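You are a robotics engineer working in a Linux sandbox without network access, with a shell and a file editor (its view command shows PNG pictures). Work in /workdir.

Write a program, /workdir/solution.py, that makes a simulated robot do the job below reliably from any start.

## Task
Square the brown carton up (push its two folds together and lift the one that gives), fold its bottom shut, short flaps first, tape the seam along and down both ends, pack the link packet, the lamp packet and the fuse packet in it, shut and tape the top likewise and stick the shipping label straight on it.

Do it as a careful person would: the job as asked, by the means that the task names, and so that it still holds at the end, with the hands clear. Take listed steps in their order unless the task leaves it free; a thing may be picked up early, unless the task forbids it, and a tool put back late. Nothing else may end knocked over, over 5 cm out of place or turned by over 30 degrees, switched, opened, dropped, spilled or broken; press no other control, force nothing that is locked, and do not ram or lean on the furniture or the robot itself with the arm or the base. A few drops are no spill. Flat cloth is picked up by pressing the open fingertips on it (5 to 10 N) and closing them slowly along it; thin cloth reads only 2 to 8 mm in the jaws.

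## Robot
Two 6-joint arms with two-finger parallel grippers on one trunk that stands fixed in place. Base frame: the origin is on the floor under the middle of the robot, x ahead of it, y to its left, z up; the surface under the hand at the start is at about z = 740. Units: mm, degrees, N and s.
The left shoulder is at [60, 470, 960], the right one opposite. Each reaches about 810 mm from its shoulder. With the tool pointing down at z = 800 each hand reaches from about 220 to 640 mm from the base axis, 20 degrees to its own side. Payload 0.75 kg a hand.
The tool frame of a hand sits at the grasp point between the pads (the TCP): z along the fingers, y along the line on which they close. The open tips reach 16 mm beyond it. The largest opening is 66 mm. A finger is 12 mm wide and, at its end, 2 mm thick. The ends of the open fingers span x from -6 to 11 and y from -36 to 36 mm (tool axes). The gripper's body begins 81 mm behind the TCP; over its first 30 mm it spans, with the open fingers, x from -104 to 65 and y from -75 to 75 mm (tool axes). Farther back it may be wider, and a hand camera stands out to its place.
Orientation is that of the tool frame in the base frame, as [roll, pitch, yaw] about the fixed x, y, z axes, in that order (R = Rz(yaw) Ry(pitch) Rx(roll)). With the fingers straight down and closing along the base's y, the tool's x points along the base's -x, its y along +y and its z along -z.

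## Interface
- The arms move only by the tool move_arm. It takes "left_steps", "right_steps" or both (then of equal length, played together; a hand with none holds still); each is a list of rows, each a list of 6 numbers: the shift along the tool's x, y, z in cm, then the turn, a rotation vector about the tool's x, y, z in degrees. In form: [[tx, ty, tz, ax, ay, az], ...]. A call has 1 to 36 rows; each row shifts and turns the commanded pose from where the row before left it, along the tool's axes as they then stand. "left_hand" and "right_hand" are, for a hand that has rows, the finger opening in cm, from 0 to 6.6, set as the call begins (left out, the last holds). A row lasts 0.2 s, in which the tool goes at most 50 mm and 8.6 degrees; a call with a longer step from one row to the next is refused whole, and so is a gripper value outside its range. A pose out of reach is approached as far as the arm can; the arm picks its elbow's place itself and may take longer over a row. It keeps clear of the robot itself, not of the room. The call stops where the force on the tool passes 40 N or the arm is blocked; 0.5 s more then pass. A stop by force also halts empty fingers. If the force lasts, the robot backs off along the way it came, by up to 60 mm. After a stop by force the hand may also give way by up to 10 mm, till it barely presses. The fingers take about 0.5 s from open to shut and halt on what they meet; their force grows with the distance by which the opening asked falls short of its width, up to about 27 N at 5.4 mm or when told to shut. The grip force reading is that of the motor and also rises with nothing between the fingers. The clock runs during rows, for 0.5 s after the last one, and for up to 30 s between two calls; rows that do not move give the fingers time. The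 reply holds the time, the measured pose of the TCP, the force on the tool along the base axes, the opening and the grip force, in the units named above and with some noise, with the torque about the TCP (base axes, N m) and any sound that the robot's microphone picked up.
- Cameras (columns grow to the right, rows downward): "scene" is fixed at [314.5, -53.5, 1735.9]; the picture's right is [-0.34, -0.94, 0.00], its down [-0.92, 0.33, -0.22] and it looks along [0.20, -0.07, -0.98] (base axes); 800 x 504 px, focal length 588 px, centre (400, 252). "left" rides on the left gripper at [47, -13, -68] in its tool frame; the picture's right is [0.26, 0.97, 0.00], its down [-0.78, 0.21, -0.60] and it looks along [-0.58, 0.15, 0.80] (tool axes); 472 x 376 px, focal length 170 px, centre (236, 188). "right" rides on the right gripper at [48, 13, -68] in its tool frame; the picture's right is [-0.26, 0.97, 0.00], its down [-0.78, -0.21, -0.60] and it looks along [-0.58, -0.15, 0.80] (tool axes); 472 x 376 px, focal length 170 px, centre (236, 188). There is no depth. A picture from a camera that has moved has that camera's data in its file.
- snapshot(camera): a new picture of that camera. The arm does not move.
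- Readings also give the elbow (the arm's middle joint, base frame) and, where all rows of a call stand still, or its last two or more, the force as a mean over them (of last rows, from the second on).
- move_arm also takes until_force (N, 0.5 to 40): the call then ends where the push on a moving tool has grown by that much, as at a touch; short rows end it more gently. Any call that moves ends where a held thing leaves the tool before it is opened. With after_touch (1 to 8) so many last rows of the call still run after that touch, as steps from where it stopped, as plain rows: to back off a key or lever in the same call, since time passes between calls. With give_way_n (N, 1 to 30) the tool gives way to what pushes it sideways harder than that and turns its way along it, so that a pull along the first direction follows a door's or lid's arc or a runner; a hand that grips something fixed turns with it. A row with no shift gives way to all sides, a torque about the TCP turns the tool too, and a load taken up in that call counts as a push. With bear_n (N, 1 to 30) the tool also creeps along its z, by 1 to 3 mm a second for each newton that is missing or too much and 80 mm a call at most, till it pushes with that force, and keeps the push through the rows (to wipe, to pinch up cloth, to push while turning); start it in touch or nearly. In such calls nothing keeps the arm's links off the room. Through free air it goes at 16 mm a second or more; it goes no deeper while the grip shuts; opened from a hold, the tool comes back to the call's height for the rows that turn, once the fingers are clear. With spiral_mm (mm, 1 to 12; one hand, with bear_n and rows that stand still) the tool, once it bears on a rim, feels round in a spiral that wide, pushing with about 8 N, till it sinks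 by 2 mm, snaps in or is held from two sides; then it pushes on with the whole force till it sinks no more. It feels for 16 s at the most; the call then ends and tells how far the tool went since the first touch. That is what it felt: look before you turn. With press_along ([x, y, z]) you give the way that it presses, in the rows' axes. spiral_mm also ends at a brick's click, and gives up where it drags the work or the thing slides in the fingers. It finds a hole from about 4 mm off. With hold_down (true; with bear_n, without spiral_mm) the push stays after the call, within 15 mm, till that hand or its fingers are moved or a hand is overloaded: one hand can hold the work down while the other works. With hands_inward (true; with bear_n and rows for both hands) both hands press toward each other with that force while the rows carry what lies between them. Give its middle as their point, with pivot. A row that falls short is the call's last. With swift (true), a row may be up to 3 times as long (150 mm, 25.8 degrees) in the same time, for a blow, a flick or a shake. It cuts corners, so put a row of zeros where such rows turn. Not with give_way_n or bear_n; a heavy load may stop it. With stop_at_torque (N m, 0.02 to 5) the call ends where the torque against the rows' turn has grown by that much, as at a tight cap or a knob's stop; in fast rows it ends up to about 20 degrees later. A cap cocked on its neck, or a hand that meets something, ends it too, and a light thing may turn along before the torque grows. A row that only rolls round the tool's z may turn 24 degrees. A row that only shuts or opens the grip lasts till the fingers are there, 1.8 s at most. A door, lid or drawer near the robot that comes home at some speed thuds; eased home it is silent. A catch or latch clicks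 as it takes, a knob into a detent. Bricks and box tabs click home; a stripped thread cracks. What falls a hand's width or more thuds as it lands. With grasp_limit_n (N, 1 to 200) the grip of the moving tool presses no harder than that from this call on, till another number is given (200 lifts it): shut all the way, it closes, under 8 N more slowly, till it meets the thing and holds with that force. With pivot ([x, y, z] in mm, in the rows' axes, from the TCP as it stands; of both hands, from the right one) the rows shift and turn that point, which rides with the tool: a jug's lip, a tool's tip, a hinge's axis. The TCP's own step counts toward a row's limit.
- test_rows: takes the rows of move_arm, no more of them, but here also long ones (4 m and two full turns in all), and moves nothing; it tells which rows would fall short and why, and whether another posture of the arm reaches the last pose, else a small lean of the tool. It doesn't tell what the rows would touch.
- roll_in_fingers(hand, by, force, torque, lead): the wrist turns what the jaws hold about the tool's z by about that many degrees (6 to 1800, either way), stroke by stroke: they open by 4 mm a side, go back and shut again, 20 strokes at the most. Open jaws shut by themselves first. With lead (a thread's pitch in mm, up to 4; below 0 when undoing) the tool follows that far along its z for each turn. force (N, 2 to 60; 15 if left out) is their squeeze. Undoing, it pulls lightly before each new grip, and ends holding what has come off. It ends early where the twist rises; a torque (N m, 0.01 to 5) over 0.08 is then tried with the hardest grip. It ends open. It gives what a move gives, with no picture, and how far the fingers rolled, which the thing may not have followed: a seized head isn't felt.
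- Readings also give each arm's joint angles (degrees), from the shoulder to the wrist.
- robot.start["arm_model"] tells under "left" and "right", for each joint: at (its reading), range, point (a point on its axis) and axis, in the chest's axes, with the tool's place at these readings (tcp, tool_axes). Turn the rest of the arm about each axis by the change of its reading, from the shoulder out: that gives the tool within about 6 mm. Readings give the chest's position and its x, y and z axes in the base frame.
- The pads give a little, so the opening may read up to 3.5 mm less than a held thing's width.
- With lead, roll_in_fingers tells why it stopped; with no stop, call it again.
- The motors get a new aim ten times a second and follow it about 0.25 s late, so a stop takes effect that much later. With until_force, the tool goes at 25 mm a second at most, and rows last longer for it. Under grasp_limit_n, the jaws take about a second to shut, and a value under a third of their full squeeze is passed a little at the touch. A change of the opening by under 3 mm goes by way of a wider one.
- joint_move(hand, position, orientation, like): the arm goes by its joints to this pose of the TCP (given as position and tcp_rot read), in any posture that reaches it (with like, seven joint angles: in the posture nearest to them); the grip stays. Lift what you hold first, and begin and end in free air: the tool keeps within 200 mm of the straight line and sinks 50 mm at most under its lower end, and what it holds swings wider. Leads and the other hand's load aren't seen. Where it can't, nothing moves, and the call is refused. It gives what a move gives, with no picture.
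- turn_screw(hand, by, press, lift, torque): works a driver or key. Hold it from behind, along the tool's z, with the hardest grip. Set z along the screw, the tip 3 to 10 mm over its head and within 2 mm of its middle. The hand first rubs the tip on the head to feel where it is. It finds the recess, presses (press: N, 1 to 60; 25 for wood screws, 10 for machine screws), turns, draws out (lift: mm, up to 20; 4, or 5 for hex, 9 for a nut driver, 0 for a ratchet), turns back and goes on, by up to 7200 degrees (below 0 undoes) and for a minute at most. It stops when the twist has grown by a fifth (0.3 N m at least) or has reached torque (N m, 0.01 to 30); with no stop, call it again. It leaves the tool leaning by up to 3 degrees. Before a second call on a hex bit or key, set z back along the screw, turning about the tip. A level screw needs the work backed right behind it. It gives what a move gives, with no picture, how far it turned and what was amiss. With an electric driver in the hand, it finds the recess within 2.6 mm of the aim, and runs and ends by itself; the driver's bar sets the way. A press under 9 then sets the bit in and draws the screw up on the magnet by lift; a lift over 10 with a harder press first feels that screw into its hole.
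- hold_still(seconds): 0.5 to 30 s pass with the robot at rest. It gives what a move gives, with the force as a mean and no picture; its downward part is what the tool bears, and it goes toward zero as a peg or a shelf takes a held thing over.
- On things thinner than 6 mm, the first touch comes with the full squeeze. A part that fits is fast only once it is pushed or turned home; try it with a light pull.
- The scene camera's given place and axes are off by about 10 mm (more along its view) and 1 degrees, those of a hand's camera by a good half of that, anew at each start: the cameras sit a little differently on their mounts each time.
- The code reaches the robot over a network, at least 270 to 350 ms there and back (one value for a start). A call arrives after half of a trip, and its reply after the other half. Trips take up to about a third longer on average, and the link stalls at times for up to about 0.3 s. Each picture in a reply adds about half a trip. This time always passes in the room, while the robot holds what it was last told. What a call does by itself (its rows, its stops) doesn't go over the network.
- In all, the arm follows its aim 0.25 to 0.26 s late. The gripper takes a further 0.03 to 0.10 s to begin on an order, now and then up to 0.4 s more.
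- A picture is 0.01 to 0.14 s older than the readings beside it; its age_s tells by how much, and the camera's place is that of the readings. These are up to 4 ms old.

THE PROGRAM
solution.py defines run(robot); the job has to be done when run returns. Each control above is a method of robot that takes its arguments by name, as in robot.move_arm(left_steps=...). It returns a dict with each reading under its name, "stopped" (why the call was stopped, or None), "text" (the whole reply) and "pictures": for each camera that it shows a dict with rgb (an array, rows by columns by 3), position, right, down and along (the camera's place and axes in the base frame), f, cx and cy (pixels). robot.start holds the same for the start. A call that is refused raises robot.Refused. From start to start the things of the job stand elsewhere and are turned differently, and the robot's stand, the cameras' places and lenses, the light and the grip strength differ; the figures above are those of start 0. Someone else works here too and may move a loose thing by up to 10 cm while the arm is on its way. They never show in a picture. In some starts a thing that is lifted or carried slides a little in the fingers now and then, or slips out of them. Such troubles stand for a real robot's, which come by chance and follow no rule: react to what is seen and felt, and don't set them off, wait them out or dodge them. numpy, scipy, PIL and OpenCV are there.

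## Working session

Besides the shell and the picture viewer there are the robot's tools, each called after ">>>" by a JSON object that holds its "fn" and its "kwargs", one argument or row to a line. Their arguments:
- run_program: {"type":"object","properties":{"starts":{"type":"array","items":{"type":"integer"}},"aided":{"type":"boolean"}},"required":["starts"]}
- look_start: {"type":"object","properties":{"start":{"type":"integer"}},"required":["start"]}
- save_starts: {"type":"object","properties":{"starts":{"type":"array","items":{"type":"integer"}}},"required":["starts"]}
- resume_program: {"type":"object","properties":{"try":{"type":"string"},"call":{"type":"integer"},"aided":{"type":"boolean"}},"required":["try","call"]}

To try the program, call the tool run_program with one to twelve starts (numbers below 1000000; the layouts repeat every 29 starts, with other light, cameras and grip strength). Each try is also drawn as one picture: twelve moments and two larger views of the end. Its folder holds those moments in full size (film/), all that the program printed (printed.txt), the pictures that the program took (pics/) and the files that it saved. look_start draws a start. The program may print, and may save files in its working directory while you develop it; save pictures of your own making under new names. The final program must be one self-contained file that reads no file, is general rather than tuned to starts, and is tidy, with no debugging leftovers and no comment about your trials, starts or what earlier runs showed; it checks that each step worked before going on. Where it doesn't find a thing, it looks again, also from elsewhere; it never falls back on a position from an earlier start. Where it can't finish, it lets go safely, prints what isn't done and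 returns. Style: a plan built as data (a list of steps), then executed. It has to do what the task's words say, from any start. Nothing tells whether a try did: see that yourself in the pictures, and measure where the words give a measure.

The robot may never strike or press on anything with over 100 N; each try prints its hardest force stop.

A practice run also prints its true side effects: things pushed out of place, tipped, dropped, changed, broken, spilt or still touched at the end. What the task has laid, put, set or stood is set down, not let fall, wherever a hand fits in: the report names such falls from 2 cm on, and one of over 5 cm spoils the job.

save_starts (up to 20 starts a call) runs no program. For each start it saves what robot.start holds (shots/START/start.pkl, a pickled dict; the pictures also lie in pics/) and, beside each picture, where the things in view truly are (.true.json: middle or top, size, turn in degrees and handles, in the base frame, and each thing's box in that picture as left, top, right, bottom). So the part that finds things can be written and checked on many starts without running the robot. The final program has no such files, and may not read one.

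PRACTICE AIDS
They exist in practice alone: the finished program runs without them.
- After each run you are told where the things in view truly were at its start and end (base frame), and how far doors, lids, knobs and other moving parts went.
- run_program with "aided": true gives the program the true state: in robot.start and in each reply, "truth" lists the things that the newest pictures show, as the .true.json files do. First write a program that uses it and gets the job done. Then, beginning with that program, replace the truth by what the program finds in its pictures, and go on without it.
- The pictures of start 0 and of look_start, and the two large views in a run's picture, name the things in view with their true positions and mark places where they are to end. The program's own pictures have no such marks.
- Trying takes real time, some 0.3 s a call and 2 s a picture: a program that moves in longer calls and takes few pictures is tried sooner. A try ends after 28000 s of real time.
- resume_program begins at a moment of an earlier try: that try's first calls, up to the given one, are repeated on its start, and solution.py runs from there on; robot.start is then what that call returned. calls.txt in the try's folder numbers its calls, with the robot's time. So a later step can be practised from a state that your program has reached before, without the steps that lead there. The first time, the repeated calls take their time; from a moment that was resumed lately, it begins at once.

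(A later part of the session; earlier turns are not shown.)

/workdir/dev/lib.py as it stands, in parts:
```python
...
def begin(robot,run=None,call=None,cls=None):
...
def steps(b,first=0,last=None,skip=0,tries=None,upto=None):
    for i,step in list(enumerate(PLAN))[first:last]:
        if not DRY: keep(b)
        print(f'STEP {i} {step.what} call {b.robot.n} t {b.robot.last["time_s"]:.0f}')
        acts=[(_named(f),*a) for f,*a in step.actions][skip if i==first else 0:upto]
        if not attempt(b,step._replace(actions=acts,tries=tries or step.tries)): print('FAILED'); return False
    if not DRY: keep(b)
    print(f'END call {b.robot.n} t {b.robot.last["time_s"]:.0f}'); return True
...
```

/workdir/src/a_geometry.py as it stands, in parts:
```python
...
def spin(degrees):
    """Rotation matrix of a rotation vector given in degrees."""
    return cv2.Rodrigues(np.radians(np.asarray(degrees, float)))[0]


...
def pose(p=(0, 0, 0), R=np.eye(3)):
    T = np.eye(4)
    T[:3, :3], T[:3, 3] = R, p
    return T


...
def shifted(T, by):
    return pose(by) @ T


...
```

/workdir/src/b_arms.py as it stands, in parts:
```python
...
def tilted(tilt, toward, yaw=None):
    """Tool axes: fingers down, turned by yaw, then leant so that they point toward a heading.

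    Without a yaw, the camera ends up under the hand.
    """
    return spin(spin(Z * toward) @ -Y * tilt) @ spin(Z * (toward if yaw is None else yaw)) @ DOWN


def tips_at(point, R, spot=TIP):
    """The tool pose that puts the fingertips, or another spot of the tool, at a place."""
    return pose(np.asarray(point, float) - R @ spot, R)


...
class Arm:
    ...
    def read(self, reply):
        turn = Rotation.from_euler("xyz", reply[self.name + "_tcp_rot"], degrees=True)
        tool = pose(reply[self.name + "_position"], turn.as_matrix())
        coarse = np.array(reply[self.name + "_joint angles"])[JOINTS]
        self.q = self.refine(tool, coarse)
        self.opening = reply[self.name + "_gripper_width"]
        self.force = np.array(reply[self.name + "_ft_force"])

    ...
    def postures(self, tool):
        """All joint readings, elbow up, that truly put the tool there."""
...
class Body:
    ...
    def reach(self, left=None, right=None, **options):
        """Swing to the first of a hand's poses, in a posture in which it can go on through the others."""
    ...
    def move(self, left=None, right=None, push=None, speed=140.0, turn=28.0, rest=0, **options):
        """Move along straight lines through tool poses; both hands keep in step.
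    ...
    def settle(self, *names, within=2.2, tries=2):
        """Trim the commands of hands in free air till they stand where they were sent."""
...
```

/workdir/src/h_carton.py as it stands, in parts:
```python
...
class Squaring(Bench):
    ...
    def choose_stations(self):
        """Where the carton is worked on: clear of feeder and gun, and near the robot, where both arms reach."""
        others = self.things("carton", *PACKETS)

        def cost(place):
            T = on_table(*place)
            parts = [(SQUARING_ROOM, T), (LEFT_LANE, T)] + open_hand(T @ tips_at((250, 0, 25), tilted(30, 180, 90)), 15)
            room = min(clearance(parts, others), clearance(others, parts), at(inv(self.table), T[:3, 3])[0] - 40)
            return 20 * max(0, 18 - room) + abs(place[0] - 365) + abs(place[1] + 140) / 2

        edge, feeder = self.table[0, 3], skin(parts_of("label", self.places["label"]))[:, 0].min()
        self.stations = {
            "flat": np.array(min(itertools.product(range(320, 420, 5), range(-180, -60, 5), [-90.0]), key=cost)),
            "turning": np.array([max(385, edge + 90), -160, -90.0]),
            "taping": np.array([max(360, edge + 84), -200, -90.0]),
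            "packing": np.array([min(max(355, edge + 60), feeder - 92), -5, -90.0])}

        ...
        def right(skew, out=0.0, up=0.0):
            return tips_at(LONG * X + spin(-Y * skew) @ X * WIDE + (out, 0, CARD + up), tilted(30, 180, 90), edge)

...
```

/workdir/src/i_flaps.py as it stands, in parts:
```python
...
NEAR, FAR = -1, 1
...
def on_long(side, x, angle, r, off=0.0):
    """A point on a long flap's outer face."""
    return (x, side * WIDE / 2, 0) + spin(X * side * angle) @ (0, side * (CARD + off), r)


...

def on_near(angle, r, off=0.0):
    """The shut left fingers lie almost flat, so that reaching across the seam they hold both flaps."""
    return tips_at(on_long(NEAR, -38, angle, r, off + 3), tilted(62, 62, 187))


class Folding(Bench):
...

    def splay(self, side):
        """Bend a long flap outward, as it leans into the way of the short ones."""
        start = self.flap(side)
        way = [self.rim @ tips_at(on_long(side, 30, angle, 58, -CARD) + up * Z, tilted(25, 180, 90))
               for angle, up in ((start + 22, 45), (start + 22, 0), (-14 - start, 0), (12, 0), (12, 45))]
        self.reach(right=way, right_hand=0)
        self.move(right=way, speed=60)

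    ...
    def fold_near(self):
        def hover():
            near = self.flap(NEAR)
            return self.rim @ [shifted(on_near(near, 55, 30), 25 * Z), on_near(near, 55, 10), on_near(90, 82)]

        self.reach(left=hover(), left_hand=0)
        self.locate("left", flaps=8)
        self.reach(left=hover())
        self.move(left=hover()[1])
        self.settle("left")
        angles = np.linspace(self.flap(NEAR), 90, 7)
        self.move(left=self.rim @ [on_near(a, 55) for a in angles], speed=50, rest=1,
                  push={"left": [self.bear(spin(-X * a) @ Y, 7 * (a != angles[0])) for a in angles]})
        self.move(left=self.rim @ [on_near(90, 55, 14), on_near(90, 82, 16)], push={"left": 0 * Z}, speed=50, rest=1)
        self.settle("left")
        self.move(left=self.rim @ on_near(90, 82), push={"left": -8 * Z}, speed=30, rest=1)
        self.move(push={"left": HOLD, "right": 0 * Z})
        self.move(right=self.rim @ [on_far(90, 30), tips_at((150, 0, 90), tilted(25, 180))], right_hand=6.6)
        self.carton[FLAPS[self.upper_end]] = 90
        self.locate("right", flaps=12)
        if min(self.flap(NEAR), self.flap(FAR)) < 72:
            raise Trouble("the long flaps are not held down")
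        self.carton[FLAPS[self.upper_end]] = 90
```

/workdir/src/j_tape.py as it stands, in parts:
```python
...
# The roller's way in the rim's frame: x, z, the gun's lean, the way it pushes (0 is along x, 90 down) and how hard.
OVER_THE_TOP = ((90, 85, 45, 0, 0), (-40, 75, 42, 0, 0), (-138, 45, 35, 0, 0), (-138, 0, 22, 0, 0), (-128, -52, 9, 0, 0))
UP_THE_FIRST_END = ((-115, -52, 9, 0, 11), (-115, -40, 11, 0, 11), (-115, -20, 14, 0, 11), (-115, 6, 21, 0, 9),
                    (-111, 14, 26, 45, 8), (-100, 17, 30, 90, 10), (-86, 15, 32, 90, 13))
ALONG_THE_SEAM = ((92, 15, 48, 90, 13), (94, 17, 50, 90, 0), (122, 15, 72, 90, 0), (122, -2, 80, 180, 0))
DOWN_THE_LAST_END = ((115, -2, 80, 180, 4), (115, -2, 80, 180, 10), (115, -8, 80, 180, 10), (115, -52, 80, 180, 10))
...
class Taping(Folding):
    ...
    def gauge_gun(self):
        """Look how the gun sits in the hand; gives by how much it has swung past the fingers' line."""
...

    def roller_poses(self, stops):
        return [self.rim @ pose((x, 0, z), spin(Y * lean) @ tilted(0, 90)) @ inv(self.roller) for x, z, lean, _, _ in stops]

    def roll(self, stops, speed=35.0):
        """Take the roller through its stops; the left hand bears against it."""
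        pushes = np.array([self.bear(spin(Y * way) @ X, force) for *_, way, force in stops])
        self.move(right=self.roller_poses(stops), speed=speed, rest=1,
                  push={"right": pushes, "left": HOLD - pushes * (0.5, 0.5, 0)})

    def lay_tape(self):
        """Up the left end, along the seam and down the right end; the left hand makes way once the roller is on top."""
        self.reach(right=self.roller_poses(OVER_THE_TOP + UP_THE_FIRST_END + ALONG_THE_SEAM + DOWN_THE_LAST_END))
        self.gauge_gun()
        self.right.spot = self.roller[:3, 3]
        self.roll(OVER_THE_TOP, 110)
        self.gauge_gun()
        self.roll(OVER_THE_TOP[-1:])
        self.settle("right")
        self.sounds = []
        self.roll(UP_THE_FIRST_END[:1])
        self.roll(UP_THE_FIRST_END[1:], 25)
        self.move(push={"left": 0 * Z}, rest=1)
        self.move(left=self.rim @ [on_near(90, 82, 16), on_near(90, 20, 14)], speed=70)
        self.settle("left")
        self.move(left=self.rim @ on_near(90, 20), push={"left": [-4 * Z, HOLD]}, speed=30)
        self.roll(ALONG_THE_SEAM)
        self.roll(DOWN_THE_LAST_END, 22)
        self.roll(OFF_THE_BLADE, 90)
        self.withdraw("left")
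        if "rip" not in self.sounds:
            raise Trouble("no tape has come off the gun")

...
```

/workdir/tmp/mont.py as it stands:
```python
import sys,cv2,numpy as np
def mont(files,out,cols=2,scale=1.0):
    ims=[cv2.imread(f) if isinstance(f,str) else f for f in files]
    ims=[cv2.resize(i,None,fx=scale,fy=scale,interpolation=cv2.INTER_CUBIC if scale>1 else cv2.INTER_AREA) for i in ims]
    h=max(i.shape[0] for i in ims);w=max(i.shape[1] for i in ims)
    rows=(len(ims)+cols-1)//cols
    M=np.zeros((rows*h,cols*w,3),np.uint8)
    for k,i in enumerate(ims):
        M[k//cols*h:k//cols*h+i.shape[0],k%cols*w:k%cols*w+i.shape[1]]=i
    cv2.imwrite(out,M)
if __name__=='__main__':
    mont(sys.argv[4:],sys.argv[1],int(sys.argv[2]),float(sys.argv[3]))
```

```bash
cd /workdir; python - <<'E'
import re
def sub(f,a,b,n=1):
    s=open(f).read(); assert s.count(a)>=1,(f,a); open(f,'w').write(s.replace(a,b) if n==0 else s.replace(a,b,n))
open('dev/ed.py','w').write('''def sub(f,a,b,n=1):
    f='/workdir/'+(f if '/' in f else [g for g in __import__('glob').glob('src/'+f+'*')][0])
    s=open(f).read(); assert s.count(a)>=1,(f,a); assert n==0 or s.count(a)==1,('many',f,a); open(f,'w').write(s.replace(a,b))
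''')
f='src/i_flaps.py'
sub(f,'''def on_near(angle, r, off=0.0):
    """The shut left fingers lie almost flat, so that reaching across the seam they hold both flaps."""
    return tips_at(on_long(NEAR, -38, angle, r, off + 3), tilted(62, 62, 187))
''','''def on_near(slant, angle, r, off=0.0):
    """The shut left fingers lie almost flat, so that reaching across the seam they hold both flaps."""
    return tips_at(on_long(NEAR, -28, angle, r, off + 3), tilted(64, slant, slant + 115))
''')
sub(f,'''    def splay(self, side):''','''    def holding(self, *where):
        """The left hand on the near flap, as nearly square to the seam as it can reach, in the base frame."""
        slant = next((slant for slant in range(76, 56, -2) if self.left.postures(
            shifted(self.rim @ on_near(slant, 90, 82), (7, -10, 0)))), 56)
        return self.rim @ on_near(slant, *where)

    def splay(self, side):''')
sub(f,"return self.rim @ [shifted(on_near(near, 55, 30), 25 * Z), on_near(near, 55, 10), on_near(90, 82)]","return [shifted(self.holding(near, 55, 30), 25 * Z), self.holding(near, 55, 10), self.holding(90, 82)]")
sub(f,"self.rim @ [on_near(a, 55) for a in angles]","[self.holding(a, 55) for a in angles]")
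sub(f,"self.rim @ [on_near(90, 55, 14), on_near(90, 82, 16)]","[self.holding(90, 55, 14), self.holding(90, 82, 16)]")
sub(f,"self.rim @ on_near(90, 82),","self.holding(90, 82),")
f='src/j_tape.py'
sub(f,"self.rim @ [on_near(90, 82, 16), on_near(90, 20, 14)]","[self.holding(90, 82, 16), self.holding(90, 20, 14)]")
sub(f,"self.rim @ on_near(90, 20),","self.holding(90, 20),")
sub(f,'''OVER_THE_TOP = ((90, 85, 45, 0, 0), (-40, 75, 42, 0, 0), (-138, 45, 35, 0, 0), (-138, 0, 22, 0, 0), (-128, -52, 9, 0, 0))
UP_THE_FIRST_END = ((-115, -52, 9, 0, 11), (-115, -40, 11, 0, 11), (-115, -20, 14, 0, 11), (-115, 6, 21, 0, 9),
                    (-111, 14, 26, 45, 8), (-100, 17, 30, 90, 10), (-86, 15, 32, 90, 13))
ALONG_THE_SEAM = ((92, 15, 48, 90, 13), (94, 17, 50, 90, 0), (122, 15, 72, 90, 0), (122, -2, 80, 180, 0))''',
'''OVER_THE_TOP = ((90, 85, 45, 0, 0), (-40, 70, 40, 0, 0), (-136, 40, 28, 0, 0), (-136, 0, 18, 0, 0))
UP_THE_FIRST_END = ((-128, -52, 9, 0, 0), (-115, -52, 9, 0, 11), (-115, -40, 10, 0, 11), (-115, -20, 13, 0, 11),
                    (-115, 6, 18, 0, 9), (-111, 14, 21, 45, 8), (-100, 17, 23, 90, 10), (-88, 15, 24, 90, 13))
ALONG_THE_SEAM = ((-50, 15, 34, 90, 13), (92, 15, 48, 90, 13), (94, 17, 50, 90, 0), (122, 15, 72, 90, 0),
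                  (122, -2, 80, 180, 0))''')
sub(f,'''    def roller_poses(self, stops):
        return [self.rim @ pose((x, 0, z), spin(Y * lean) @ tilted(0, 90)) @ inv(self.roller) for x, z, lean, _, _ in stops]
''','''    def roller_poses(self, stops, aside=2.0):
        """Tool poses for the roller's stops; the gun leans more where the arm cannot hold it so steep."""
        def tool(x, z, lean):
            return self.rim @ pose((x, aside, z), spin(Y * lean) @ tilted(0, 90)) @ inv(self.roller)

        return [tool(x, z, next((a for a in range(lean, lean + 12) if self.right.postures(tool(x, z, a - 0.5))), lean))
                for x, z, lean, _, _ in stops]
''')
sub(f,'''        self.reach(right=self.roller_poses(OVER_THE_TOP + UP_THE_FIRST_END + ALONG_THE_SEAM + DOWN_THE_LAST_END))
        self.gauge_gun()
        self.right.spot = self.roller[:3, 3]
        self.roll(OVER_THE_TOP, 110)
        self.gauge_gun()
        self.roll(OVER_THE_TOP[-1:])
        self.settle("right")
        self.sounds = []
        self.roll(UP_THE_FIRST_END[:1])
        self.roll(UP_THE_FIRST_END[1:], 25)
''','''        self.reach(right=self.roller_poses(OVER_THE_TOP, 20)
                   + self.roller_poses(UP_THE_FIRST_END + ALONG_THE_SEAM + DOWN_THE_LAST_END))
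        self.gauge_gun()
        self.move(right=self.roller_poses(OVER_THE_TOP, 20) + self.roller_poses(UP_THE_FIRST_END[:1]), speed=110)
        self.gauge_gun()
        self.right.spot = self.roller[:3, 3]
        self.roll(UP_THE_FIRST_END[:1])
        self.settle("right")
        self.sounds = []
        self.roll(UP_THE_FIRST_END[1:2])
        self.roll(UP_THE_FIRST_END[2:], 25)
''')
f='src/h_carton.py'
sub(f,'''"taping": np.array([max(360, edge + 84), -200, -90.0]),''','''"taping": np.array([355, -178, -90.0]) + max(0, edge - 273) * np.array([1, -0.55, 0]),''')
E
for k in 0 7 9 13; do V=1 python dev/dry.py 20 $k > tmp/dry$k.txt 2>&1 & done; wait; cat tmp/dry{0,7,9,13}.txt; nproc
```

```text
0 [298.9 274.3   0.1]   link l 0 [321. 224.   0.]   fuse l 0 [393. 224.   0.]   lamp r 38 [321. 104.   0.]   lamp l 0 [465. 225.   0.]   route stick_label:78 32 -1
 ok 253 calls 712 s cpu 22 [[365.0, -140.0], [389.0, -160.0], [381.0, -192.0], [359.0, -5.0]]
    push_folds:125 lthings -0, push_folds:128 lthings -0, brace:86 lthings -5, overbend:145 lthings -2, overbend:148 lthings -4, carry:196 lthings -10, carry:198 lthings -5, catch_shorts:100 lreach -3, fold_longs:115 lreach -3, lay_tape:108 arms -5, lay_tape:108 rreach -8, lay_tape:111 arms -5, lay_tape:111 rreach -8, lay_tape:114 arms -14, lay_tape:114 rreach -6, lay_tape:115 arms -17, lay_tape:115 rreach -2, lay_tape:116 arms -17, lay_tape:117 arms -17
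7 [292.2 271.9  -0.1]   link l 0 [474. 221.  -0.]   lamp l 20 [554. 221.  -0.]   fuse l 0 [314. 222.  -0.]   route stick_label:78 32 -4
 ok 251 calls 712 s cpu 21 [[365.0, -140.0], [385.0, -160.0], [374.0, -189.0], [355.0, -5.0], [374.0, -189.0]]
    set_packet:111 lreach -2, set_packet:114 lreach -3, push_folds:125 lthings -0, push_folds:128 lthings -0, overbend:145 lthings -0, carry:196 lthings -2, lay_tape:108 arms -3, lay_tape:108 rreach -7, lay_tape:111 arms -3, lay_tape:111 rreach -7, lay_tape:114 arms -13, lay_tape:114 rreach -5, lay_tape:115 arms -15, lay_tape:115 rreach -0, lay_tape:116 arms -15, lay_tape:117 arms -16, withdraw:404 lthings -3
9 [245.5 324.2  -0.2]   lamp l 0 [267. 274.  -0.]   route stick_label:78 32 -9
 ok 223 calls 639 s cpu 21 [[350.0, -140.0], [385.0, -160.0], [355.0, -178.0], [355.0, -5.0]]
    push_folds:125 lthings -0, push_folds:128 lthings -0, overbend:145 lthings -0, lay_tape:108 rreach -4, lay_tape:111 rreach -4, lay_tape:114 arms -10, lay_tape:114 rreach -2, lay_tape:115 arms -12, lay_tape:116 arms -12, lay_tape:117 arms -13, carry:201 lthings -1, lay_tape:108 arms -0, lay_tape:117 lthings -8, lay_tape:119 lthings -15, lay_tape:120 lthings -15, lay_tape:121 lthings -15, lay_tape:122 lthings -15, withdraw:398 lthings -15, withdraw:404 lthings -18
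13 [200.  273.7  -0.3]   link l 0 [462. 222.  -0.]   lamp l 0 [350. 223.  -0.]   fuse l 0 [246. 223.  -0.] ok 243 calls 687 s cpu 20 [[340.0, -140.0], [385.0, -160.0], [355.0, -178.0], [355.0, -5.0]]
    pick_packet:94 lreach -7, pick_packet:96 lreach -5, pick_packet:97 lreach -4, pick_packet:101 lreach -9, push_folds:125 lthings -0, push_folds:128 lthings -0, overbend:145 lthings -0, lay_tape:108 rreach -4, lay_tape:111 rreach -4, lay_tape:114 arms -10, lay_tape:114 rreach -2, lay_tape:115 arms -12, lay_tape:116 arms -12, lay_tape:117 arms -13, carry:201 lthings -2, lay_tape:108 arms -0, lay_tape:117 lthings -8, lay_tape:119 lthings -15, lay_tape:120 lthings -15, lay_tape:121 lthings -15, lay_tape:122 lthings -15, withdraw:398 lthings -15, withdraw:404 lthings -18
2
```

```bash
cd /workdir; python - <<'E'
import sys; sys.path.insert(0,'dev'); from ed import sub
sub('i','tilted(64, slant, slant + 115))','tilted(min(64, 46 + r / 3), slant, slant + 115))')
sub('j','(-88, 15, 24, 90, 13)','(-89, 15, 23, 90, 13)')
E
V=1 python dev/dry.py 20 9 | tail -1 | tr ',' '\n' | grep -E "lay_tape|withdraw" | tr '\n' ','
cat > solution.py <<'E'
import sys; sys.path.insert(0,'/workdir/dev')
from lib import *
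def run(robot):
    b=begin(robot); steps(b,tries=2)
E
```

```text
 lay_tape:108 rreach -4, lay_tape:111 rreach -4, lay_tape:114 arms -10, lay_tape:114 rreach -2, lay_tape:115 arms -11, lay_tape:116 arms -11, lay_tape:117 arms -12, withdraw:404 lreach -5, lay_tape:108 arms -0, lay_tape:119 lthings -2, lay_tape:120 lthings -2, lay_tape:121 lthings -2, lay_tape:122 lthings -2, withdraw:398 lthings -2, withdraw:404 lthings -3,
```

>>> {"fn": "run_program", "kwargs": {
  "starts": [0,7,9,6,8,5],
  "aided": true
}}

```text
start 0: the program ran to its end; ended at 329 s after 177 calls; force stops 1, the hardest at 48 N; side effects: none; picture: runs/046_start0/film.png
truly, at the start (base frame, mm): brown carton middle [471.0, -169.0, 742.0], turned -73.0 degrees; link packet middle [359.0, 21.0, 757.0], turned 165.0 degrees; brown carton inside top [431.0, -181.0, 813.0], turned -73.0 degrees; lamp packet middle [522.0, 42.0, 759.0], turned -70.0 degrees; fuse packet middle [448.0, 192.0, 755.0], turned 75.0 degrees; shipping label middle [641.0, 92.0, 815.0], turned -82.0 degrees; brown carton left bottom flap middle [386.0, -163.0, 748.0], turned to 0.0 degrees (shut 90.0, open 0.0); brown carton front bottom flap middle [391.0, -193.0, 742.0], turned to 0.0 degrees (shut 90.0, open 0.0); brown carton left wall middle [462.0, -140.0, 748.0], turned to 2.0 degrees (shut 90.0, open 0.0); brown carton back bottom flap middle [431.0, -327.0, 751.0], turned to 0.0 degrees (shut 90.0, open 0.0); brown carton left top flap middle [539.0, -117.0, 748.0], turned to 0.0 degrees (shut 90.0, open 0.0); brown carton back wall middle [511.0, -303.0, 751.0], turned to 178.0 degrees (shut 90.0, open 0.0); brown carton front top flap middle [551.0, -144.0, 742.0], turned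 to 0.0 degrees (shut 90.0, open 0.0); brown carton back top flap middle [592.0, -278.0, 751.0], turned to 0.0 degrees (shut 90.0, open 0.0); label feeder middle [674.0, 96.0, 777.0], turned -82.0 degrees
truly, at the end (base frame, mm): brown carton middle [362.0, -70.0, 742.0], turned -90.0 degrees; link packet middle [316.0, 224.0, 757.0], turned -179.0 degrees; brown carton inside top [320.0, -70.0, 813.0], turned -90.0 degrees; lamp packet middle [461.0, 221.0, 759.0], turned 0.0 degrees; fuse packet middle [388.0, 223.0, 755.0], turned 0.0 degrees; shipping label middle [641.0, 92.0, 815.0], turned -82.0 degrees; red tape gun middle [531.0, -532.0, 769.0], turned -7.0 degrees; brown carton right wall middle [361.0, -240.0, 744.0], turned to 2.0 degrees (shut 90.0, open 0.0); brown carton right bottom flap middle [281.0, -239.0, 744.0], turned to 0.1 degrees (shut 90.0, open 0.0); brown carton right top flap middle [441.0, -240.0, 744.0], turned to 0.1 degrees (shut 90.0, open 0.0); brown carton back wall middle [361.0, -210.0, 751.0], turned to 178.0 degrees (shut 90.0, open 0.0); brown carton back bottom flap middle [277.0, -209.0, 751.0], turned to 0.0 degrees (shut 90.0, open 0.0)
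truly, parts that move: brown carton left bottom flap turns from 90 (shut) to 0 (open) degrees: 0 at the start, 0 to 0 on the way, 0 at the end; brown carton front bottom flap turns from 90 (shut) to 0 (open) degrees: 0 at the start, 0 to 0.1 on the way, 0.1 at the end; brown carton left wall turns from 90 (shut) to 0 (open) degrees: 2 at the start, 2 to 2 on the way, 2 at the end; brown carton back bottom flap turns from 90 (shut) to 0 (open) degrees: 0 at the start, 0 to 0 on the way, 0 at the end; brown carton left top flap turns from 90 (shut) to 0 (open) degrees: 0 at the start, 0 to 0 on the way, 0 at the end; brown carton back wall turns from 90 (shut) to 0 (open) degrees: 178 at the start, 178 to 178 on the way, 178 at the end; brown carton front top flap turns from 90 (shut) to 0 (open) degrees: 0 at the start, 0 to 0.1 on the way, 0.1 at the end; brown carton back top flap turns from 90 (shut) to 0 (open) degrees: 0 at the start, 0 to 0 on the way, 0 at the end

start 7: the program ran to its end; ended at 517 s after 259 calls; force stops 0; side effects: none; picture: runs/046_start7/film.png
truly, at the start (base frame, mm): link packet middle [372.0, 25.0, 757.0], turned 34.0 degrees; brown carton inside top [527.0, -158.0, 813.0], turned -137.0 degrees; lamp packet middle [537.0, 59.0, 759.0], turned -88.0 degrees; fuse packet middle [376.0, 155.0, 755.0], turned 71.0 degrees; shipping label middle [647.0, 72.0, 815.0], turned -61.0 degrees; brown carton back bottom flap middle [397.0, -224.0, 751.0], turned to 0.0 degrees (shut 90.0, open 0.0); brown carton right bottom flap middle [378.0, -248.0, 744.0], turned to -0.0 degrees (shut 90.0, open 0.0); brown carton back wall middle [455.0, -285.0, 751.0], turned to 178.0 degrees (shut 90.0, open 0.0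); brown carton front bottom flap middle [499.0, -128.0, 742.0], turned to 0.0 degrees (shut 90.0, open 0.0); brown carton left bottom flap middle [523.0, -110.0, 748.0], turned to 0.0 degrees (shut 90.0, open 0.0); brown carton left wall middle [578.0, -168.0, 748.0], turned to 2.0 degrees (shut 90.0, open 0.0); brown carton back top flap middle [512.0, -346.0, 751.0], turned to 0.0 degrees (shut 90.0, open 0.0); brown carton front top flap middle [614.0, -250.0, 742.0], turned to 0.0 degrees (shut 90.0, open 0.0); label feeder middle [676.0, 88.0, 777.0], turned -61.0 degrees; brown carton left top flap middle [633.0, -226.0, 748.0], turned to 0.0 degrees (shut 90.0, open 0.0)
truly, at the end (base frame, mm): brown carton middle [365.0, -134.0, 742.0], turned -88.0 degrees; link packet middle [477.0, 222.0, 757.0], turned 0.0 degrees; brown carton inside top [323.0, -135.0, 814.0], turned -88.0 degrees; lamp packet middle [558.0, 219.0, 759.0], turned 0.0 degrees; fuse packet middle [317.0, 221.0, 755.0], turned 0.0 degrees; shipping label middle [647.0, 72.0, 815.0], turned -61.0 degrees; red tape gun middle [495.0, -523.0, 769.0], turned 4.0 degrees; brown carton right bottom flap middle [290.0, -306.0, 744.0], turned to 0.1 degrees (shut 90.0, open 0.0); brown carton right wall middle [370.0, -304.0, 744.0], turned to 2.0 degrees (shut 90.0, open 0.0); brown carton back bottom flap middle [285.0, -276.0, 751.0], turned to 0.0 degrees (shut 90.0, open 0.0); brown carton back wall middle [369.0, -274.0, 751.0], turned to 178.0 degrees (shut 90.0, open 0.0); brown carton right top flap middle [450.0, -302.0, 744.0], turned to 0.1 degrees (shut 90.0, open 0.0); brown carton back top flap middle [453.0, -272.0, 751.0], turned to 0.0 degrees (shut 90.0, open 0.0)
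truly, parts that move: brown carton back bottom flap turns from 90 (shut) to 0 (open) degrees: 0 at the start, 0 to 0 on the way, 0 at the end; brown carton right bottom flap turns from 90 (shut) to 0 (open) degrees: -0 at the start, -0 to 0.1 on the way, 0.1 at the end; brown carton back wall turns from 90 (shut) to 0 (open) degrees: 178 at the start, 178 to 178 on the way, 178 at the end; brown carton front bottom flap turns from 90 (shut) to 0 (open) degrees: 0 at the start, -0.2 to 0 on the way, -0.1 at the end; brown carton left bottom flap turns from 90 (shut) to 0 (open) degrees: 0 at the start, 0 to 0.6 on the way, 0.4 at the end; brown carton left wall turns from 90 (shut) to 0 (open) degrees: 2 at the start, 2 to 2 on the way, 2 at the end; brown carton back top flap turns from 90 (shut) to 0 (open) degrees: 0 at the start, 0 to 0 on the way, 0 at the end; brown carton front top flap turns from 90 (shut) to 0 (open) degrees: 0 at the start, 0 to 0.1 on the way, 0.1 at the end

start 9: the program ran to its end; ended at 195 s after 102 calls; force stops 2, the hardest at 46 N; side effects: none; picture: runs/046_start9/film.png
truly, at the start (base frame, mm): brown carton middle [415.0, -190.0, 742.0], turned -20.0 degrees; link packet middle [493.0, 200.0, 757.0], turned 118.0 degrees; brown carton inside top [400.0, -230.0, 813.0], turned -20.0 degrees; lamp packet middle [379.0, 19.0, 759.0], turned 14.0 degrees; fuse packet middle [360.0, 242.0, 755.0], turned 156.0 degrees; shipping label middle [550.0, 69.0, 815.0], turned -117.0 degrees; brown carton left wall middle [386.0, -180.0, 748.0], turned to 2.0 degrees (shut 90.0, open 0.0); brown carton left bottom flap middle [359.0, -255.0, 748.0], turned to 0.0 degrees (shut 90.0, open 0.0); brown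 carton front bottom flap middle [386.0, -269.0, 742.0], turned to 0.0 degrees (shut 90.0, open 0.0); brown carton left top flap middle [414.0, -105.0, 748.0], turned to 0.0 degrees (shut 90.0, open 0.0); brown carton front top flap middle [444.0, -112.0, 742.0], turned to 0.0 degrees (shut 90.0, open 0.0); brown carton back wall middle [546.0, -239.0, 751.0], turned to 178.0 degrees (shut 90.0, open 0.0); brown carton back bottom flap middle [517.0, -318.0, 751.0], turned to 0.0 degrees (shut 90.0, open 0.0); brown carton back top flap middle [575.0, -160.0, 751.0], turned to 0.0 degrees (shut 90.0, open 0.0); label feeder middle [579.0, 54.0, 777.0], turned -117.0 degrees; red tape gun middle [502.0, -490.0, 769.0], turned 5.0 degrees
truly, at the end (base frame, mm): brown carton middle [353.0, -74.0, 742.0], turned -90.0 degrees; link packet middle [493.0, 200.0, 757.0], turned 118.0 degrees; brown carton inside top [310.0, -74.0, 813.0], turned -90.0 degrees; lamp packet middle [264.0, 277.0, 759.0], turned 0.0 degrees; fuse packet middle [360.0, 242.0, 755.0], turned 156.0 degrees; shipping label middle [550.0, 69.0, 815.0], turned -117.0 degrees; red tape gun middle [502.0, -490.0, 769.0], turned 5.0 degrees; brown carton right wall middle [353.0, -244.0, 744.0], turned to 2.0 degrees (shut 90.0, open 0.0); brown carton right bottom flap middle [273.0, -244.0, 744.0], turned to -0.0 degrees (shut 90.0, open 0.0); brown carton right top flap middle [433.0, -244.0, 744.0], turned to 0.0 degrees (shut 90.0, open 0.0); brown carton back wall middle [353.0, -214.0, 751.0], turned to 178.0 degrees (shut 90.0, open 0.0); brown carton back bottom flap middle [269.0, -214.0, 751.0], turned to 0.0 degrees (shut 90.0, open 0.0); brown carton back top flap middle [437.0, -214.0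, 751.0], turned to 0.0 degrees (shut 90.0, open 0.0)
truly, parts that move: brown carton left wall turns from 90 (shut) to 0 (open) degrees: 2 at the start, 2 to 2 on the way, 2 at the end; brown carton left bottom flap turns from 90 (shut) to 0 (open) degrees: 0 at the start, 0 to 0 on the way, 0 at the end; brown carton front bottom flap turns from 90 (shut) to 0 (open) degrees: 0 at the start, 0 to 0 on the way, 0 at the end; brown carton left top flap turns from 90 (shut) to 0 (open) degrees: 0 at the start, 0 to 0.4 on the way, 0.4 at the end; brown carton front top flap turns from 90 (shut) to 0 (open) degrees: 0 at the start, 0 to 0 on the way, 0 at the end; brown carton back wall turns from 90 (shut) to 0 (open) degrees: 178 at the start, 178 to 178 on the way, 178 at the end; brown carton back bottom flap turns from 90 (shut) to 0 (open) degrees: 0 at the start, 0 to 0 on the way, 0 at the end; brown carton back top flap turns from 90 (shut) to 0 (open) degrees: 0 at the start, 0 to 0 on the way, 0 at the end

start 6: the program ran to its end; ended at 300 s after 165 calls; force stops 1, the hardest at 40 N; side effects: none; picture: runs/046_start6/film.png
truly, at the start (base frame, mm): brown carton middle [420.0, -140.0, 742.0], turned -90.0 degrees; link packet middle [428.0, 64.0, 757.0], turned -68.0 degrees; brown carton inside top [378.0, -140.0, 813.0], turned -90.0 degrees; lamp packet middle [398.0, 224.0, 759.0], turned -66.0 degrees; fuse packet middle [302.0, 61.0, 755.0], turned -161.0 degrees; shipping label middle [573.0, 90.0, 815.0], turned -90.0 degrees; brown carton left bottom flap middle [340.0, -110.0, 748.0], turned to 0.0 degrees (shut 90.0, open 0.0); brown carton front bottom flap middle [336.0, -140.0, 742.0], turned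 to 0.0 degrees (shut 90.0, open 0.0); brown carton left wall middle [420.0, -110.0, 748.0], turned to 2.0 degrees (shut 90.0, open 0.0); brown carton back bottom flap middle [336.0, -280.0, 751.0], turned to 0.0 degrees (shut 90.0, open 0.0); brown carton back wall middle [420.0, -280.0, 751.0], turned to 178.0 degrees (shut 90.0, open 0.0); brown carton left top flap middle [500.0, -110.0, 748.0], turned to 0.0 degrees (shut 90.0, open 0.0); brown carton front top flap middle [504.0, -140.0, 742.0], turned to 0.0 degrees (shut 90.0, open 0.0); brown carton back top flap middle [504.0, -280.0, 751.0], turned to 0.0 degrees (shut 90.0, open 0.0); label feeder middle [606.0, 90.0, 777.0], turned -90.0 degrees
truly, at the end (base frame, mm): brown carton middle [370.0, -66.0, 742.0], turned -91.0 degrees; link packet middle [264.0, 278.0, 757.0], turned 0.0 degrees; brown carton inside top [328.0, -66.0, 813.0], turned -91.0 degrees; lamp packet middle [398.0, 224.0, 759.0], turned -66.0 degrees; fuse packet middle [489.0, 275.0, 755.0], turned -180.0 degrees; shipping label middle [573.0, 90.0, 815.0], turned -90.0 degrees; red tape gun middle [464.0, -506.0, 769.0], turned 10.0 degrees; brown carton right wall middle [369.0, -236.0, 744.0], turned to 2.0 degrees (shut 90.0, open 0.0); brown carton right bottom flap middle [289.0, -235.0, 744.0], turned to 0.0 degrees (shut 90.0, open 0.0); brown carton back wall middle [369.0, -206.0, 751.0], turned to 178.0 degrees (shut 90.0, open 0.0); brown carton back bottom flap middle [285.0, -205.0, 751.0], turned to 0.0 degrees (shut 90.0, open 0.0)
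truly, parts that move: brown carton left bottom flap turns from 90 (shut) to 0 (open) degrees: 0 at the start, 0 to 0.4 on the way, 0.3 at the end; brown carton front bottom flap turns from 90 (shut) to 0 (open) degrees: 0 at the start, 0 to 0.1 on the way, 0.1 at the end; brown carton left wall turns from 90 (shut) to 0 (open) degrees: 2 at the start, 2 to 2 on the way, 2 at the end; brown carton back bottom flap turns from 90 (shut) to 0 (open) degrees: 0 at the start, 0 to 0 on the way, 0 at the end; brown carton back wall turns from 90 (shut) to 0 (open) degrees: 178 at the start, 178 to 178 on the way, 178 at the end; brown carton left top flap turns from 90 (shut) to 0 (open) degrees: 0 at the start, 0 to 0 on the way, 0 at the end; brown carton front top flap turns from 90 (shut) to 0 (open) degrees: 0 at the start, 0 to 0.1 on the way, 0.1 at the end; brown carton back top flap turns from 90 (shut) to 0 (open) degrees: 0 at the start, 0 to 0 on the way, 0 at the end

start 8: the program ran to its end; ended at 328 s after 171 calls; force stops 1, the hardest at 43 N; side effects: none; picture: runs/046_start8/film.png
truly, at the start (base frame, mm): brown carton middle [470.0, -190.0, 742.0], turned -90.0 degrees; link packet middle [356.0, 18.0, 757.0], turned 134.0 degrees; brown carton inside top [428.0, -190.0, 813.0], turned -90.0 degrees; lamp packet middle [530.0, 101.0, 759.0], turned 161.0 degrees; fuse packet middle [353.0, 155.0, 755.0], turned -119.0 degrees; shipping label middle [623.0, 40.0, 815.0], turned -90.0 degrees; brown carton left bottom flap middle [390.0, -160.0, 748.0], turned to 0.0 degrees (shut 90.0, open 0.0); brown carton front bottom flap middle [386.0, -190.0, 742.0], turned to 0.0 degrees (shut 90.0, open 0.0); brown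 carton left wall middle [470.0, -160.0, 748.0], turned to 2.0 degrees (shut 90.0, open 0.0); brown carton back bottom flap middle [386.0, -330.0, 751.0], turned to 0.0 degrees (shut 90.0, open 0.0); brown carton back wall middle [470.0, -330.0, 751.0], turned to 178.0 degrees (shut 90.0, open 0.0); brown carton left top flap middle [550.0, -160.0, 748.0], turned to 0.0 degrees (shut 90.0, open 0.0); brown carton front top flap middle [554.0, -190.0, 742.0], turned to 0.0 degrees (shut 90.0, open 0.0); brown carton back top flap middle [554.0, -330.0, 751.0], turned to 0.0 degrees (shut 90.0, open 0.0); label feeder middle [656.0, 40.0, 777.0], turned -90.0 degrees
truly, at the end (base frame, mm): brown carton middle [364.0, -71.0, 742.0], turned -90.0 degrees; link packet middle [443.0, 223.0, 757.0], turned 180.0 degrees; brown carton inside top [322.0, -71.0, 813.0], turned -90.0 degrees; lamp packet middle [516.0, 224.0, 759.0], turned -180.0 degrees; fuse packet middle [314.0, 225.0, 755.0], turned 180.0 degrees; shipping label middle [623.0, 40.0, 815.0], turned -90.0 degrees; red tape gun middle [514.0, -556.0, 769.0], turned 10.0 degrees; brown carton right wall middle [363.0, -242.0, 744.0], turned to 2.0 degrees (shut 90.0, open 0.0); brown carton right bottom flap middle [283.0, -241.0, 744.0], turned to 0.1 degrees (shut 90.0, open 0.0); brown carton right top flap middle [443.0, -242.0, 744.0], turned to 0.1 degrees (shut 90.0, open 0.0); brown carton back wall middle [363.0, -211.0, 751.0], turned to 178.0 degrees (shut 90.0, open 0.0); brown carton back bottom flap middle [279.0, -211.0, 751.0], turned to 0.0 degrees (shut 90.0, open 0.0)
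truly, parts that move: brown carton left bottom flap turns from 90 (shut) to 0 (open) degrees: 0 at the start, 0 to 0 on the way, 0 at the end; brown carton front bottom flap turns from 90 (shut) to 0 (open) degrees: 0 at the start, 0 to 0.1 on the way, 0.1 at the end; brown carton left wall turns from 90 (shut) to 0 (open) degrees: 2 at the start, 2 to 2 on the way, 2 at the end; brown carton back bottom flap turns from 90 (shut) to 0 (open) degrees: 0 at the start, 0 to 0 on the way, 0 at the end; brown carton back wall turns from 90 (shut) to 0 (open) degrees: 178 at the start, 178 to 178 on the way, 178 at the end; brown carton left top flap turns from 90 (shut) to 0 (open) degrees: 0 at the start, 0 to 0 on the way, 0 at the end; brown carton front top flap turns from 90 (shut) to 0 (open) degrees: 0 at the start, 0 to 0.1 on the way, 0.1 at the end; brown carton back top flap turns from 90 (shut) to 0 (open) degrees: 0 at the start, 0 to 0 on the way, 0 at the end

start 5: the program ran to its end; ended at 208 s after 106 calls; force stops 0; side effects: none; picture: runs/046_start5/film.png
truly, at the start (base frame, mm): brown carton middle [406.0, -207.0, 742.0], turned -58.0 degrees; link packet middle [562.0, -110.0, 757.0], turned 27.0 degrees; brown carton inside top [370.0, -229.0, 813.0], turned -58.0 degrees; lamp packet middle [302.0, 115.0, 759.0], turned -9.0 degrees; fuse packet middle [438.0, -8.0, 755.0], turned -60.0 degrees; shipping label middle [487.0, 144.0, 815.0], turned -93.0 degrees; brown carton back bottom flap middle [408.0, -370.0, 751.0], turned to 0.0 degrees (shut 90.0, open 0.0); label feeder middle [520.0, 142.0, 777.0], turned -93.0 degrees; brown carton back wall middle [479.0, -327.0, 751.0], turned to 178.0 degrees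 (shut 90.0, open 0.0); brown carton front bottom flap middle [335.0, -251.0, 742.0], turned to 0.0 degrees (shut 90.0, open 0.0); brown carton left bottom flap middle [322.0, -224.0, 748.0], turned to 0.0 degrees (shut 90.0, open 0.0); brown carton left wall middle [390.0, -182.0, 748.0], turned to 2.0 degrees (shut 90.0, open 0.0); brown carton left top flap middle [458.0, -140.0, 748.0], turned to 0.0 degrees (shut 90.0, open 0.0); brown carton back top flap middle [551.0, -283.0, 751.0], turned to 0.0 degrees (shut 90.0, open 0.0); brown carton front top flap middle [477.0, -163.0, 742.0], turned to 0.0 degrees (shut 90.0, open 0.0); red tape gun middle [450.0, -566.0, 769.0], turned 14.0 degrees
truly, at the end (base frame, mm): brown carton middle [406.0, -207.0, 742.0], turned -58.0 degrees; link packet middle [562.0, -110.0, 757.0], turned 27.0 degrees; brown carton inside top [370.0, -229.0, 813.0], turned -58.0 degrees; lamp packet middle [244.0, 226.0, 759.0], turned 0.0 degrees; fuse packet middle [322.0, 225.0, 755.0], turned 0.0 degrees; shipping label middle [487.0, 144.0, 815.0], turned -93.0 degrees; red tape gun middle [450.0, -566.0, 769.0], turned 14.0 degrees; brown carton back bottom flap middle [408.0, -370.0, 751.0], turned to 0.0 degrees (shut 90.0, open 0.0); brown carton back wall middle [479.0, -327.0, 751.0], turned to 178.0 degrees (shut 90.0, open 0.0); label feeder middle [520.0, 142.0, 777.0], turned -93.0 degrees; brown carton front bottom flap middle [335.0, -251.0, 742.0], turned to 0.0 degrees (shut 90.0, open 0.0); brown carton left bottom flap middle [322.0, -224.0, 748.0], turned to 0.0 degrees (shut 90.0, open 0.0); brown carton back top flap middle [551.0, -283.0, 751.0], turned to 0.0 degrees (shut 90.0, open 0.0)
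truly, parts that move: brown carton back bottom flap turns from 90 (shut) to 0 (open) degrees: 0 at the start, 0 to 0 on the way, 0 at the end; brown carton back wall turns from 90 (shut) to 0 (open) degrees: 178 at the start, 178 to 178 on the way, 178 at the end; brown carton front bottom flap turns from 90 (shut) to 0 (open) degrees: 0 at the start, 0 to 0 on the way, 0 at the end; brown carton left bottom flap turns from 90 (shut) to 0 (open) degrees: 0 at the start, 0 to 0 on the way, 0 at the end; brown carton left wall turns from 90 (shut) to 0 (open) degrees: 2 at the start, 2 to 2 on the way, 2 at the end; brown carton left top flap turns from 90 (shut) to 0 (open) degrees: 0 at the start, 0 to 0 on the way, 0 at the end; brown carton back top flap turns from 90 (shut) to 0 (open) degrees: 0 at the start, 0 to 0 on the way, 0 at the end; brown carton front top flap turns from 90 (shut) to 0 (open) degrees: 0 at the start, 0 to 0 on the way, 0 at the end
```

```bash
cd /workdir; for k in 0 9 6 8 7 5; do echo "== $k"; sed -n '/STEP 2/,$p' runs/046_start$k/log.txt | cut -c1-150 | sed 's/fl \[.*//' | tail -14; done; tail -8 runs/046_start5/log.txt; grep -E "brace|push_folds" runs/046_start9/trace.txt | head -16
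```

```text
== 0
[137] loc lay_straight:62 [ 365. -147.  -87.    0.    2.] 0.35 err [ 1.  59.2  0.3 -0.1  0.2] 
[141] loc brace:84 [ 368. -207.  -87.    0.    2.] 0.94 err [ 4.4 -0.5  0.1 -0.1  0.2] 
  at ['square:159', 'push_folds:109', 'brace:85'] 141
Trying to square the carton up: the carton has moved.
DO square  call 147 t 280
[150] loc square:156 [ 368. -207.  -87.    0.    2.] 0.98 err [ 4.6  0.1  0.2 -0.2  0.2] 
[153] loc lay_straight:62 [ 368. -207.  -87.    0.    2.] 0.99 err [ 4.6  0.   0.2 -0.2  0.2] 
[155] loc lay_straight:67 [ 369. -207.  -87.    0.    2.] 1.0 err [ 4.7  0.   0.2 -0.1  0.2] 
[165] loc lay_straight:62 [ 366. -140.  -90.    0.    2.] 0.98 err [4.2 0.  0.2 0.1 0.2] 
[169] loc brace:84 [ 366. -140.  -90.    0.    2.] 0.98 err [ 4.2 -0.4  0.1 -0.1  0.2] 
  [171] stopped in row 1 (right hand): the force on the tool passed its limit at 48 N (the readings are from after the stop); the commanded pose is no
  at ['square:159', 'push_folds:109', 'brace:87', 'settle:394'] 171
Trying to square the carton up: a move was stopped: stopped in row 1 (right hand): the force on the tool passed its limit at 48 N (the readings are fr
FAILED
== 9
[61] loc lay_straight:67 [ 478. -216.  -20.    0.    2.] 0.99 err [-2.  -1.2 -0.1 -0.1  0.2] 
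[71] loc lay_straight:62 [ 350. -145.  -90.    0.    2.] 0.92 err [-2.4 -1.3 -0.  -0.1  0.2] 
[75] loc brace:84 [ 351. -146.  -90.    0.    2.] 0.91 err [-1.8 -1.6 -0.3 -0.1  0.2] 
  [78] stopped in row 1 (right hand): the force on the tool passed its limit at 40 N (the readings are from after the stop); the commanded pose is now
  at ['square:159', 'push_folds:109', 'brace:87', 'settle:394'] 78
Trying to square the carton up: a move was stopped: stopped in row 1 (right hand): the force on the tool passed its limit at 40 N (the readings are fr
DO square  call 84 t 170
[87] loc square:156 [ 351. -145.  -90.    0.    2.] 0.93 err [-1.7 -1.   0.  -0.   0.2] 
[90] loc lay_straight:62 [ 350. -145.  -90.    0.    2.] 0.91 err [-2.3 -1.4 -0.  -0.   0.2] 
[94] loc brace:84 [ 351. -145.  -90.    0.    2.] 0.92 err [-1.9 -1.5 -0.2 -0.1  0.2] 
  [96] stopped in row 1 (right hand): the force on the tool passed its limit at 46 N (the readings are from after the stop); the commanded pose is now
  at ['square:159', 'push_folds:109', 'brace:87', 'settle:394'] 96
Trying to square the carton up: a move was stopped: stopped in row 1 (right hand): the force on the tool passed its limit at 46 N (the readings are fr
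FAILED
== 6
[126] loc lay_straight:62 [ 368. -131.  -91.    0.    2.] 0.37 err [-1.7 65.9 -0.1 -0.1  0.2] 
[130] loc brace:84 [ 367. -200.  -91.    0.    2.] 0.95 err [-2.8 -2.6 -0.1 -0.1  0.2] 
  at ['square:159', 'push_folds:109', 'brace:85'] 130
Trying to square the carton up: the carton has moved.
DO square  call 136 t 253
[139] loc square:156 [ 367. -199.  -91.    0.    2.] 0.98 err [-2.4 -2.  -0.2 -0.2  0.2] 
[142] loc lay_straight:62 [ 368. -199.  -91.    0.    2.] 0.96 err [-2.3 -2.1 -0.2 -0.2  0.2] 
[144] loc lay_straight:67 [ 368. -200.  -91.    0.    2.] 0.99 err [-2.5 -2.6 -0.  -0.   0.2] 
[154] loc lay_straight:62 [ 367. -138.  -91.    0.    2.] 0.88 err [-2.3 -2.1 -0.2  0.1  0.2] 
[158] loc brace:84 [ 367. -139.  -91.    0.    2.] 0.96 err [-2.7 -2.5 -0.1 -0.1  0.2] 
  [159] stopped in row 2 (right hand): the force on the tool passed its limit at 40 N (the readings are from after the stop); the commanded pose is no
  at ['square:159', 'push_folds:109', 'brace:86', 'move:340'] 159
Trying to square the carton up: a move was stopped: stopped in row 2 (right hand): the force on the tool passed its limit at 40 N (the readings are fr
FAILED
== 8
[131] loc lay_straight:62 [ 368. -142.  -90.    0.    2.] 0.36 err [ 0.7 65.6  0.2 -0.1  0.2] 
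[135] loc brace:84 [ 369. -207.  -90.    0.    2.] 0.96 err [ 1.5  0.8  0.1 -0.   0.2] 
  at ['square:159', 'push_folds:109', 'brace:85'] 135
Trying to square the carton up: the carton has moved.
DO square  call 141 t 277
[144] loc square:156 [ 369. -206.  -90.    0.    2.] 0.98 err [ 1.3  1.4  0.1 -0.1  0.2] 
[147] loc lay_straight:62 [ 369. -206.  -90.    0.    2.] 0.99 err [ 1.4  1.4  0.1 -0.1  0.2] 
[149] loc lay_straight:67 [ 369. -207.  -90.    0.    2.] 1.0 err [ 1.6  1.2  0.1 -0.   0.2] 
[159] loc lay_straight:62 [ 365. -140.  -90.    0.    2.] 0.97 err [1.5 1.2 0.1 0.1 0.2] 
[163] loc brace:84 [ 365. -141.  -90.    0.    2.] 0.98 err [ 1.7  0.6 -0.  -0.   0.2] 
  [165] stopped in row 1 (right hand): the force on the tool passed its limit at 43 N (the readings are from after the stop); the commanded pose is no
  at ['square:159', 'push_folds:109', 'brace:87', 'settle:394'] 165
Trying to square the carton up: a move was stopped: stopped in row 1 (right hand): the force on the tool passed its limit at 43 N (the readings are fr
FAILED
== 7
[183] loc square:156 [ 483. -213. -148.    0.    2.] 0.39 err [49.5 31.4 -0.3  0.2  0.2] 
[186] loc lay_straight:62 [ 487. -211. -148.    0.    2.] 0.36 err [53.1 34.1 -0.1  0.2  0.2] 
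[188] loc lay_straight:67 [ 486. -211. -148.    0.    2.] 0.57 err [52.2 33.8  0.1  0.1  0.2] 
[198] loc lay_straight:62 [ 488. -212. -149.    0.    2.] 0.35 err [53.5 32.9 -0.   0.1  0.2] 
[200] loc lay_straight:67 [ 489. -213. -149.    0.    2.] 0.48 err [53.8 32.3 -0.3  0.1  0.2] 
[209] loc lay_straight:62 [ 422. -172. -148.    0.    2.] 0.35 err [50.9 32.5  0.1 -0.1  0.2] 
[211] loc lay_straight:67 [ 423. -172. -148.    0.    2.] 0.62 err [51.7 32.5 -0.1  0.1  0.2] 
[229] loc lay_straight:62 [ 375. -138.  -98.    0.    2.] 0.4 err [ 5.8 62.8 -0.   0.1  0.2] 
[231] loc lay_straight:67 [ 376. -133.  -98.    0.    2.] 0.6 err [ 7.1 68.2 -0.2  0.2  0.2] 
[249] loc lay_straight:62 [ 363. -141.  -89.    0.    2.] 0.39 err [-4.3 63.1 -0.2  0.   0.2] 
[253] loc brace:84 [ 364. -205.  -88.    0.    2.] 0.91 err [-3.  -1.1  0.1 -0.1  0.2] 
  at ['square:159', 'push_folds:109', 'brace:85'] 253
Trying to square the carton up: the carton has moved.
FAILED
== 5
[69] find link[ 564. -112.   27.] lamp[247. 227.  -1.]E[ 3.  1. -1.] fuse[440.  -8. -61.]E[ 3. -1. -1.] [0.91, 0.83, 0.97]
[72] find fuse[439.  -7. -61.] [1.0]
[85] find link[ 564. -112.   27.] lamp[247. 227.  -1.]E[ 3.  1. -1.] fuse[315. 167.  -0.]E[ 3.  2. -0.] [0.93, 0.85, 0.88]
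[88] find fuse[315. 166.  -0.]E[ 3.  1. -0.] [0.99]
[100] find link[ 564. -112.   27.] lamp[247. 227.  -1.]E[ 3.  1. -1.] fuse[326. 226.  -1.]E[ 4.  1. -1.] [0.92, 0.78, 0.82]
  at ['make_room:79', 'next_shift:68'] 100
Trying to lay the packets aside: there is no way to move the packets aside.
FAILED
[72] brace:82 l [349  55 799] e[-2  1 -2] F[-4  5  2] w66 r [ 349 -338  799] e[-2  4 -0] F[ 1 -0  3] w66 
[76] brace:86 l [350  45 749] e[-1  0 -0] F[-4  4  2] w66 r [ 350 -334  758] e[-0  1  4] F[-6 -7 24] w65 
[91] brace:82 l [350  56 803] e[-0  2  2] F[-3  4  2] w66 r [ 348 -344  798] e[-3 -1 -1] F[1 0 2] w66 
[95] brace:86 l [349  47 751] e[-2  2  2] F[-4  6  3] w66 r [ 347 -340  757] e[-3 -4  4] F[-10  -8  29] w65 
```

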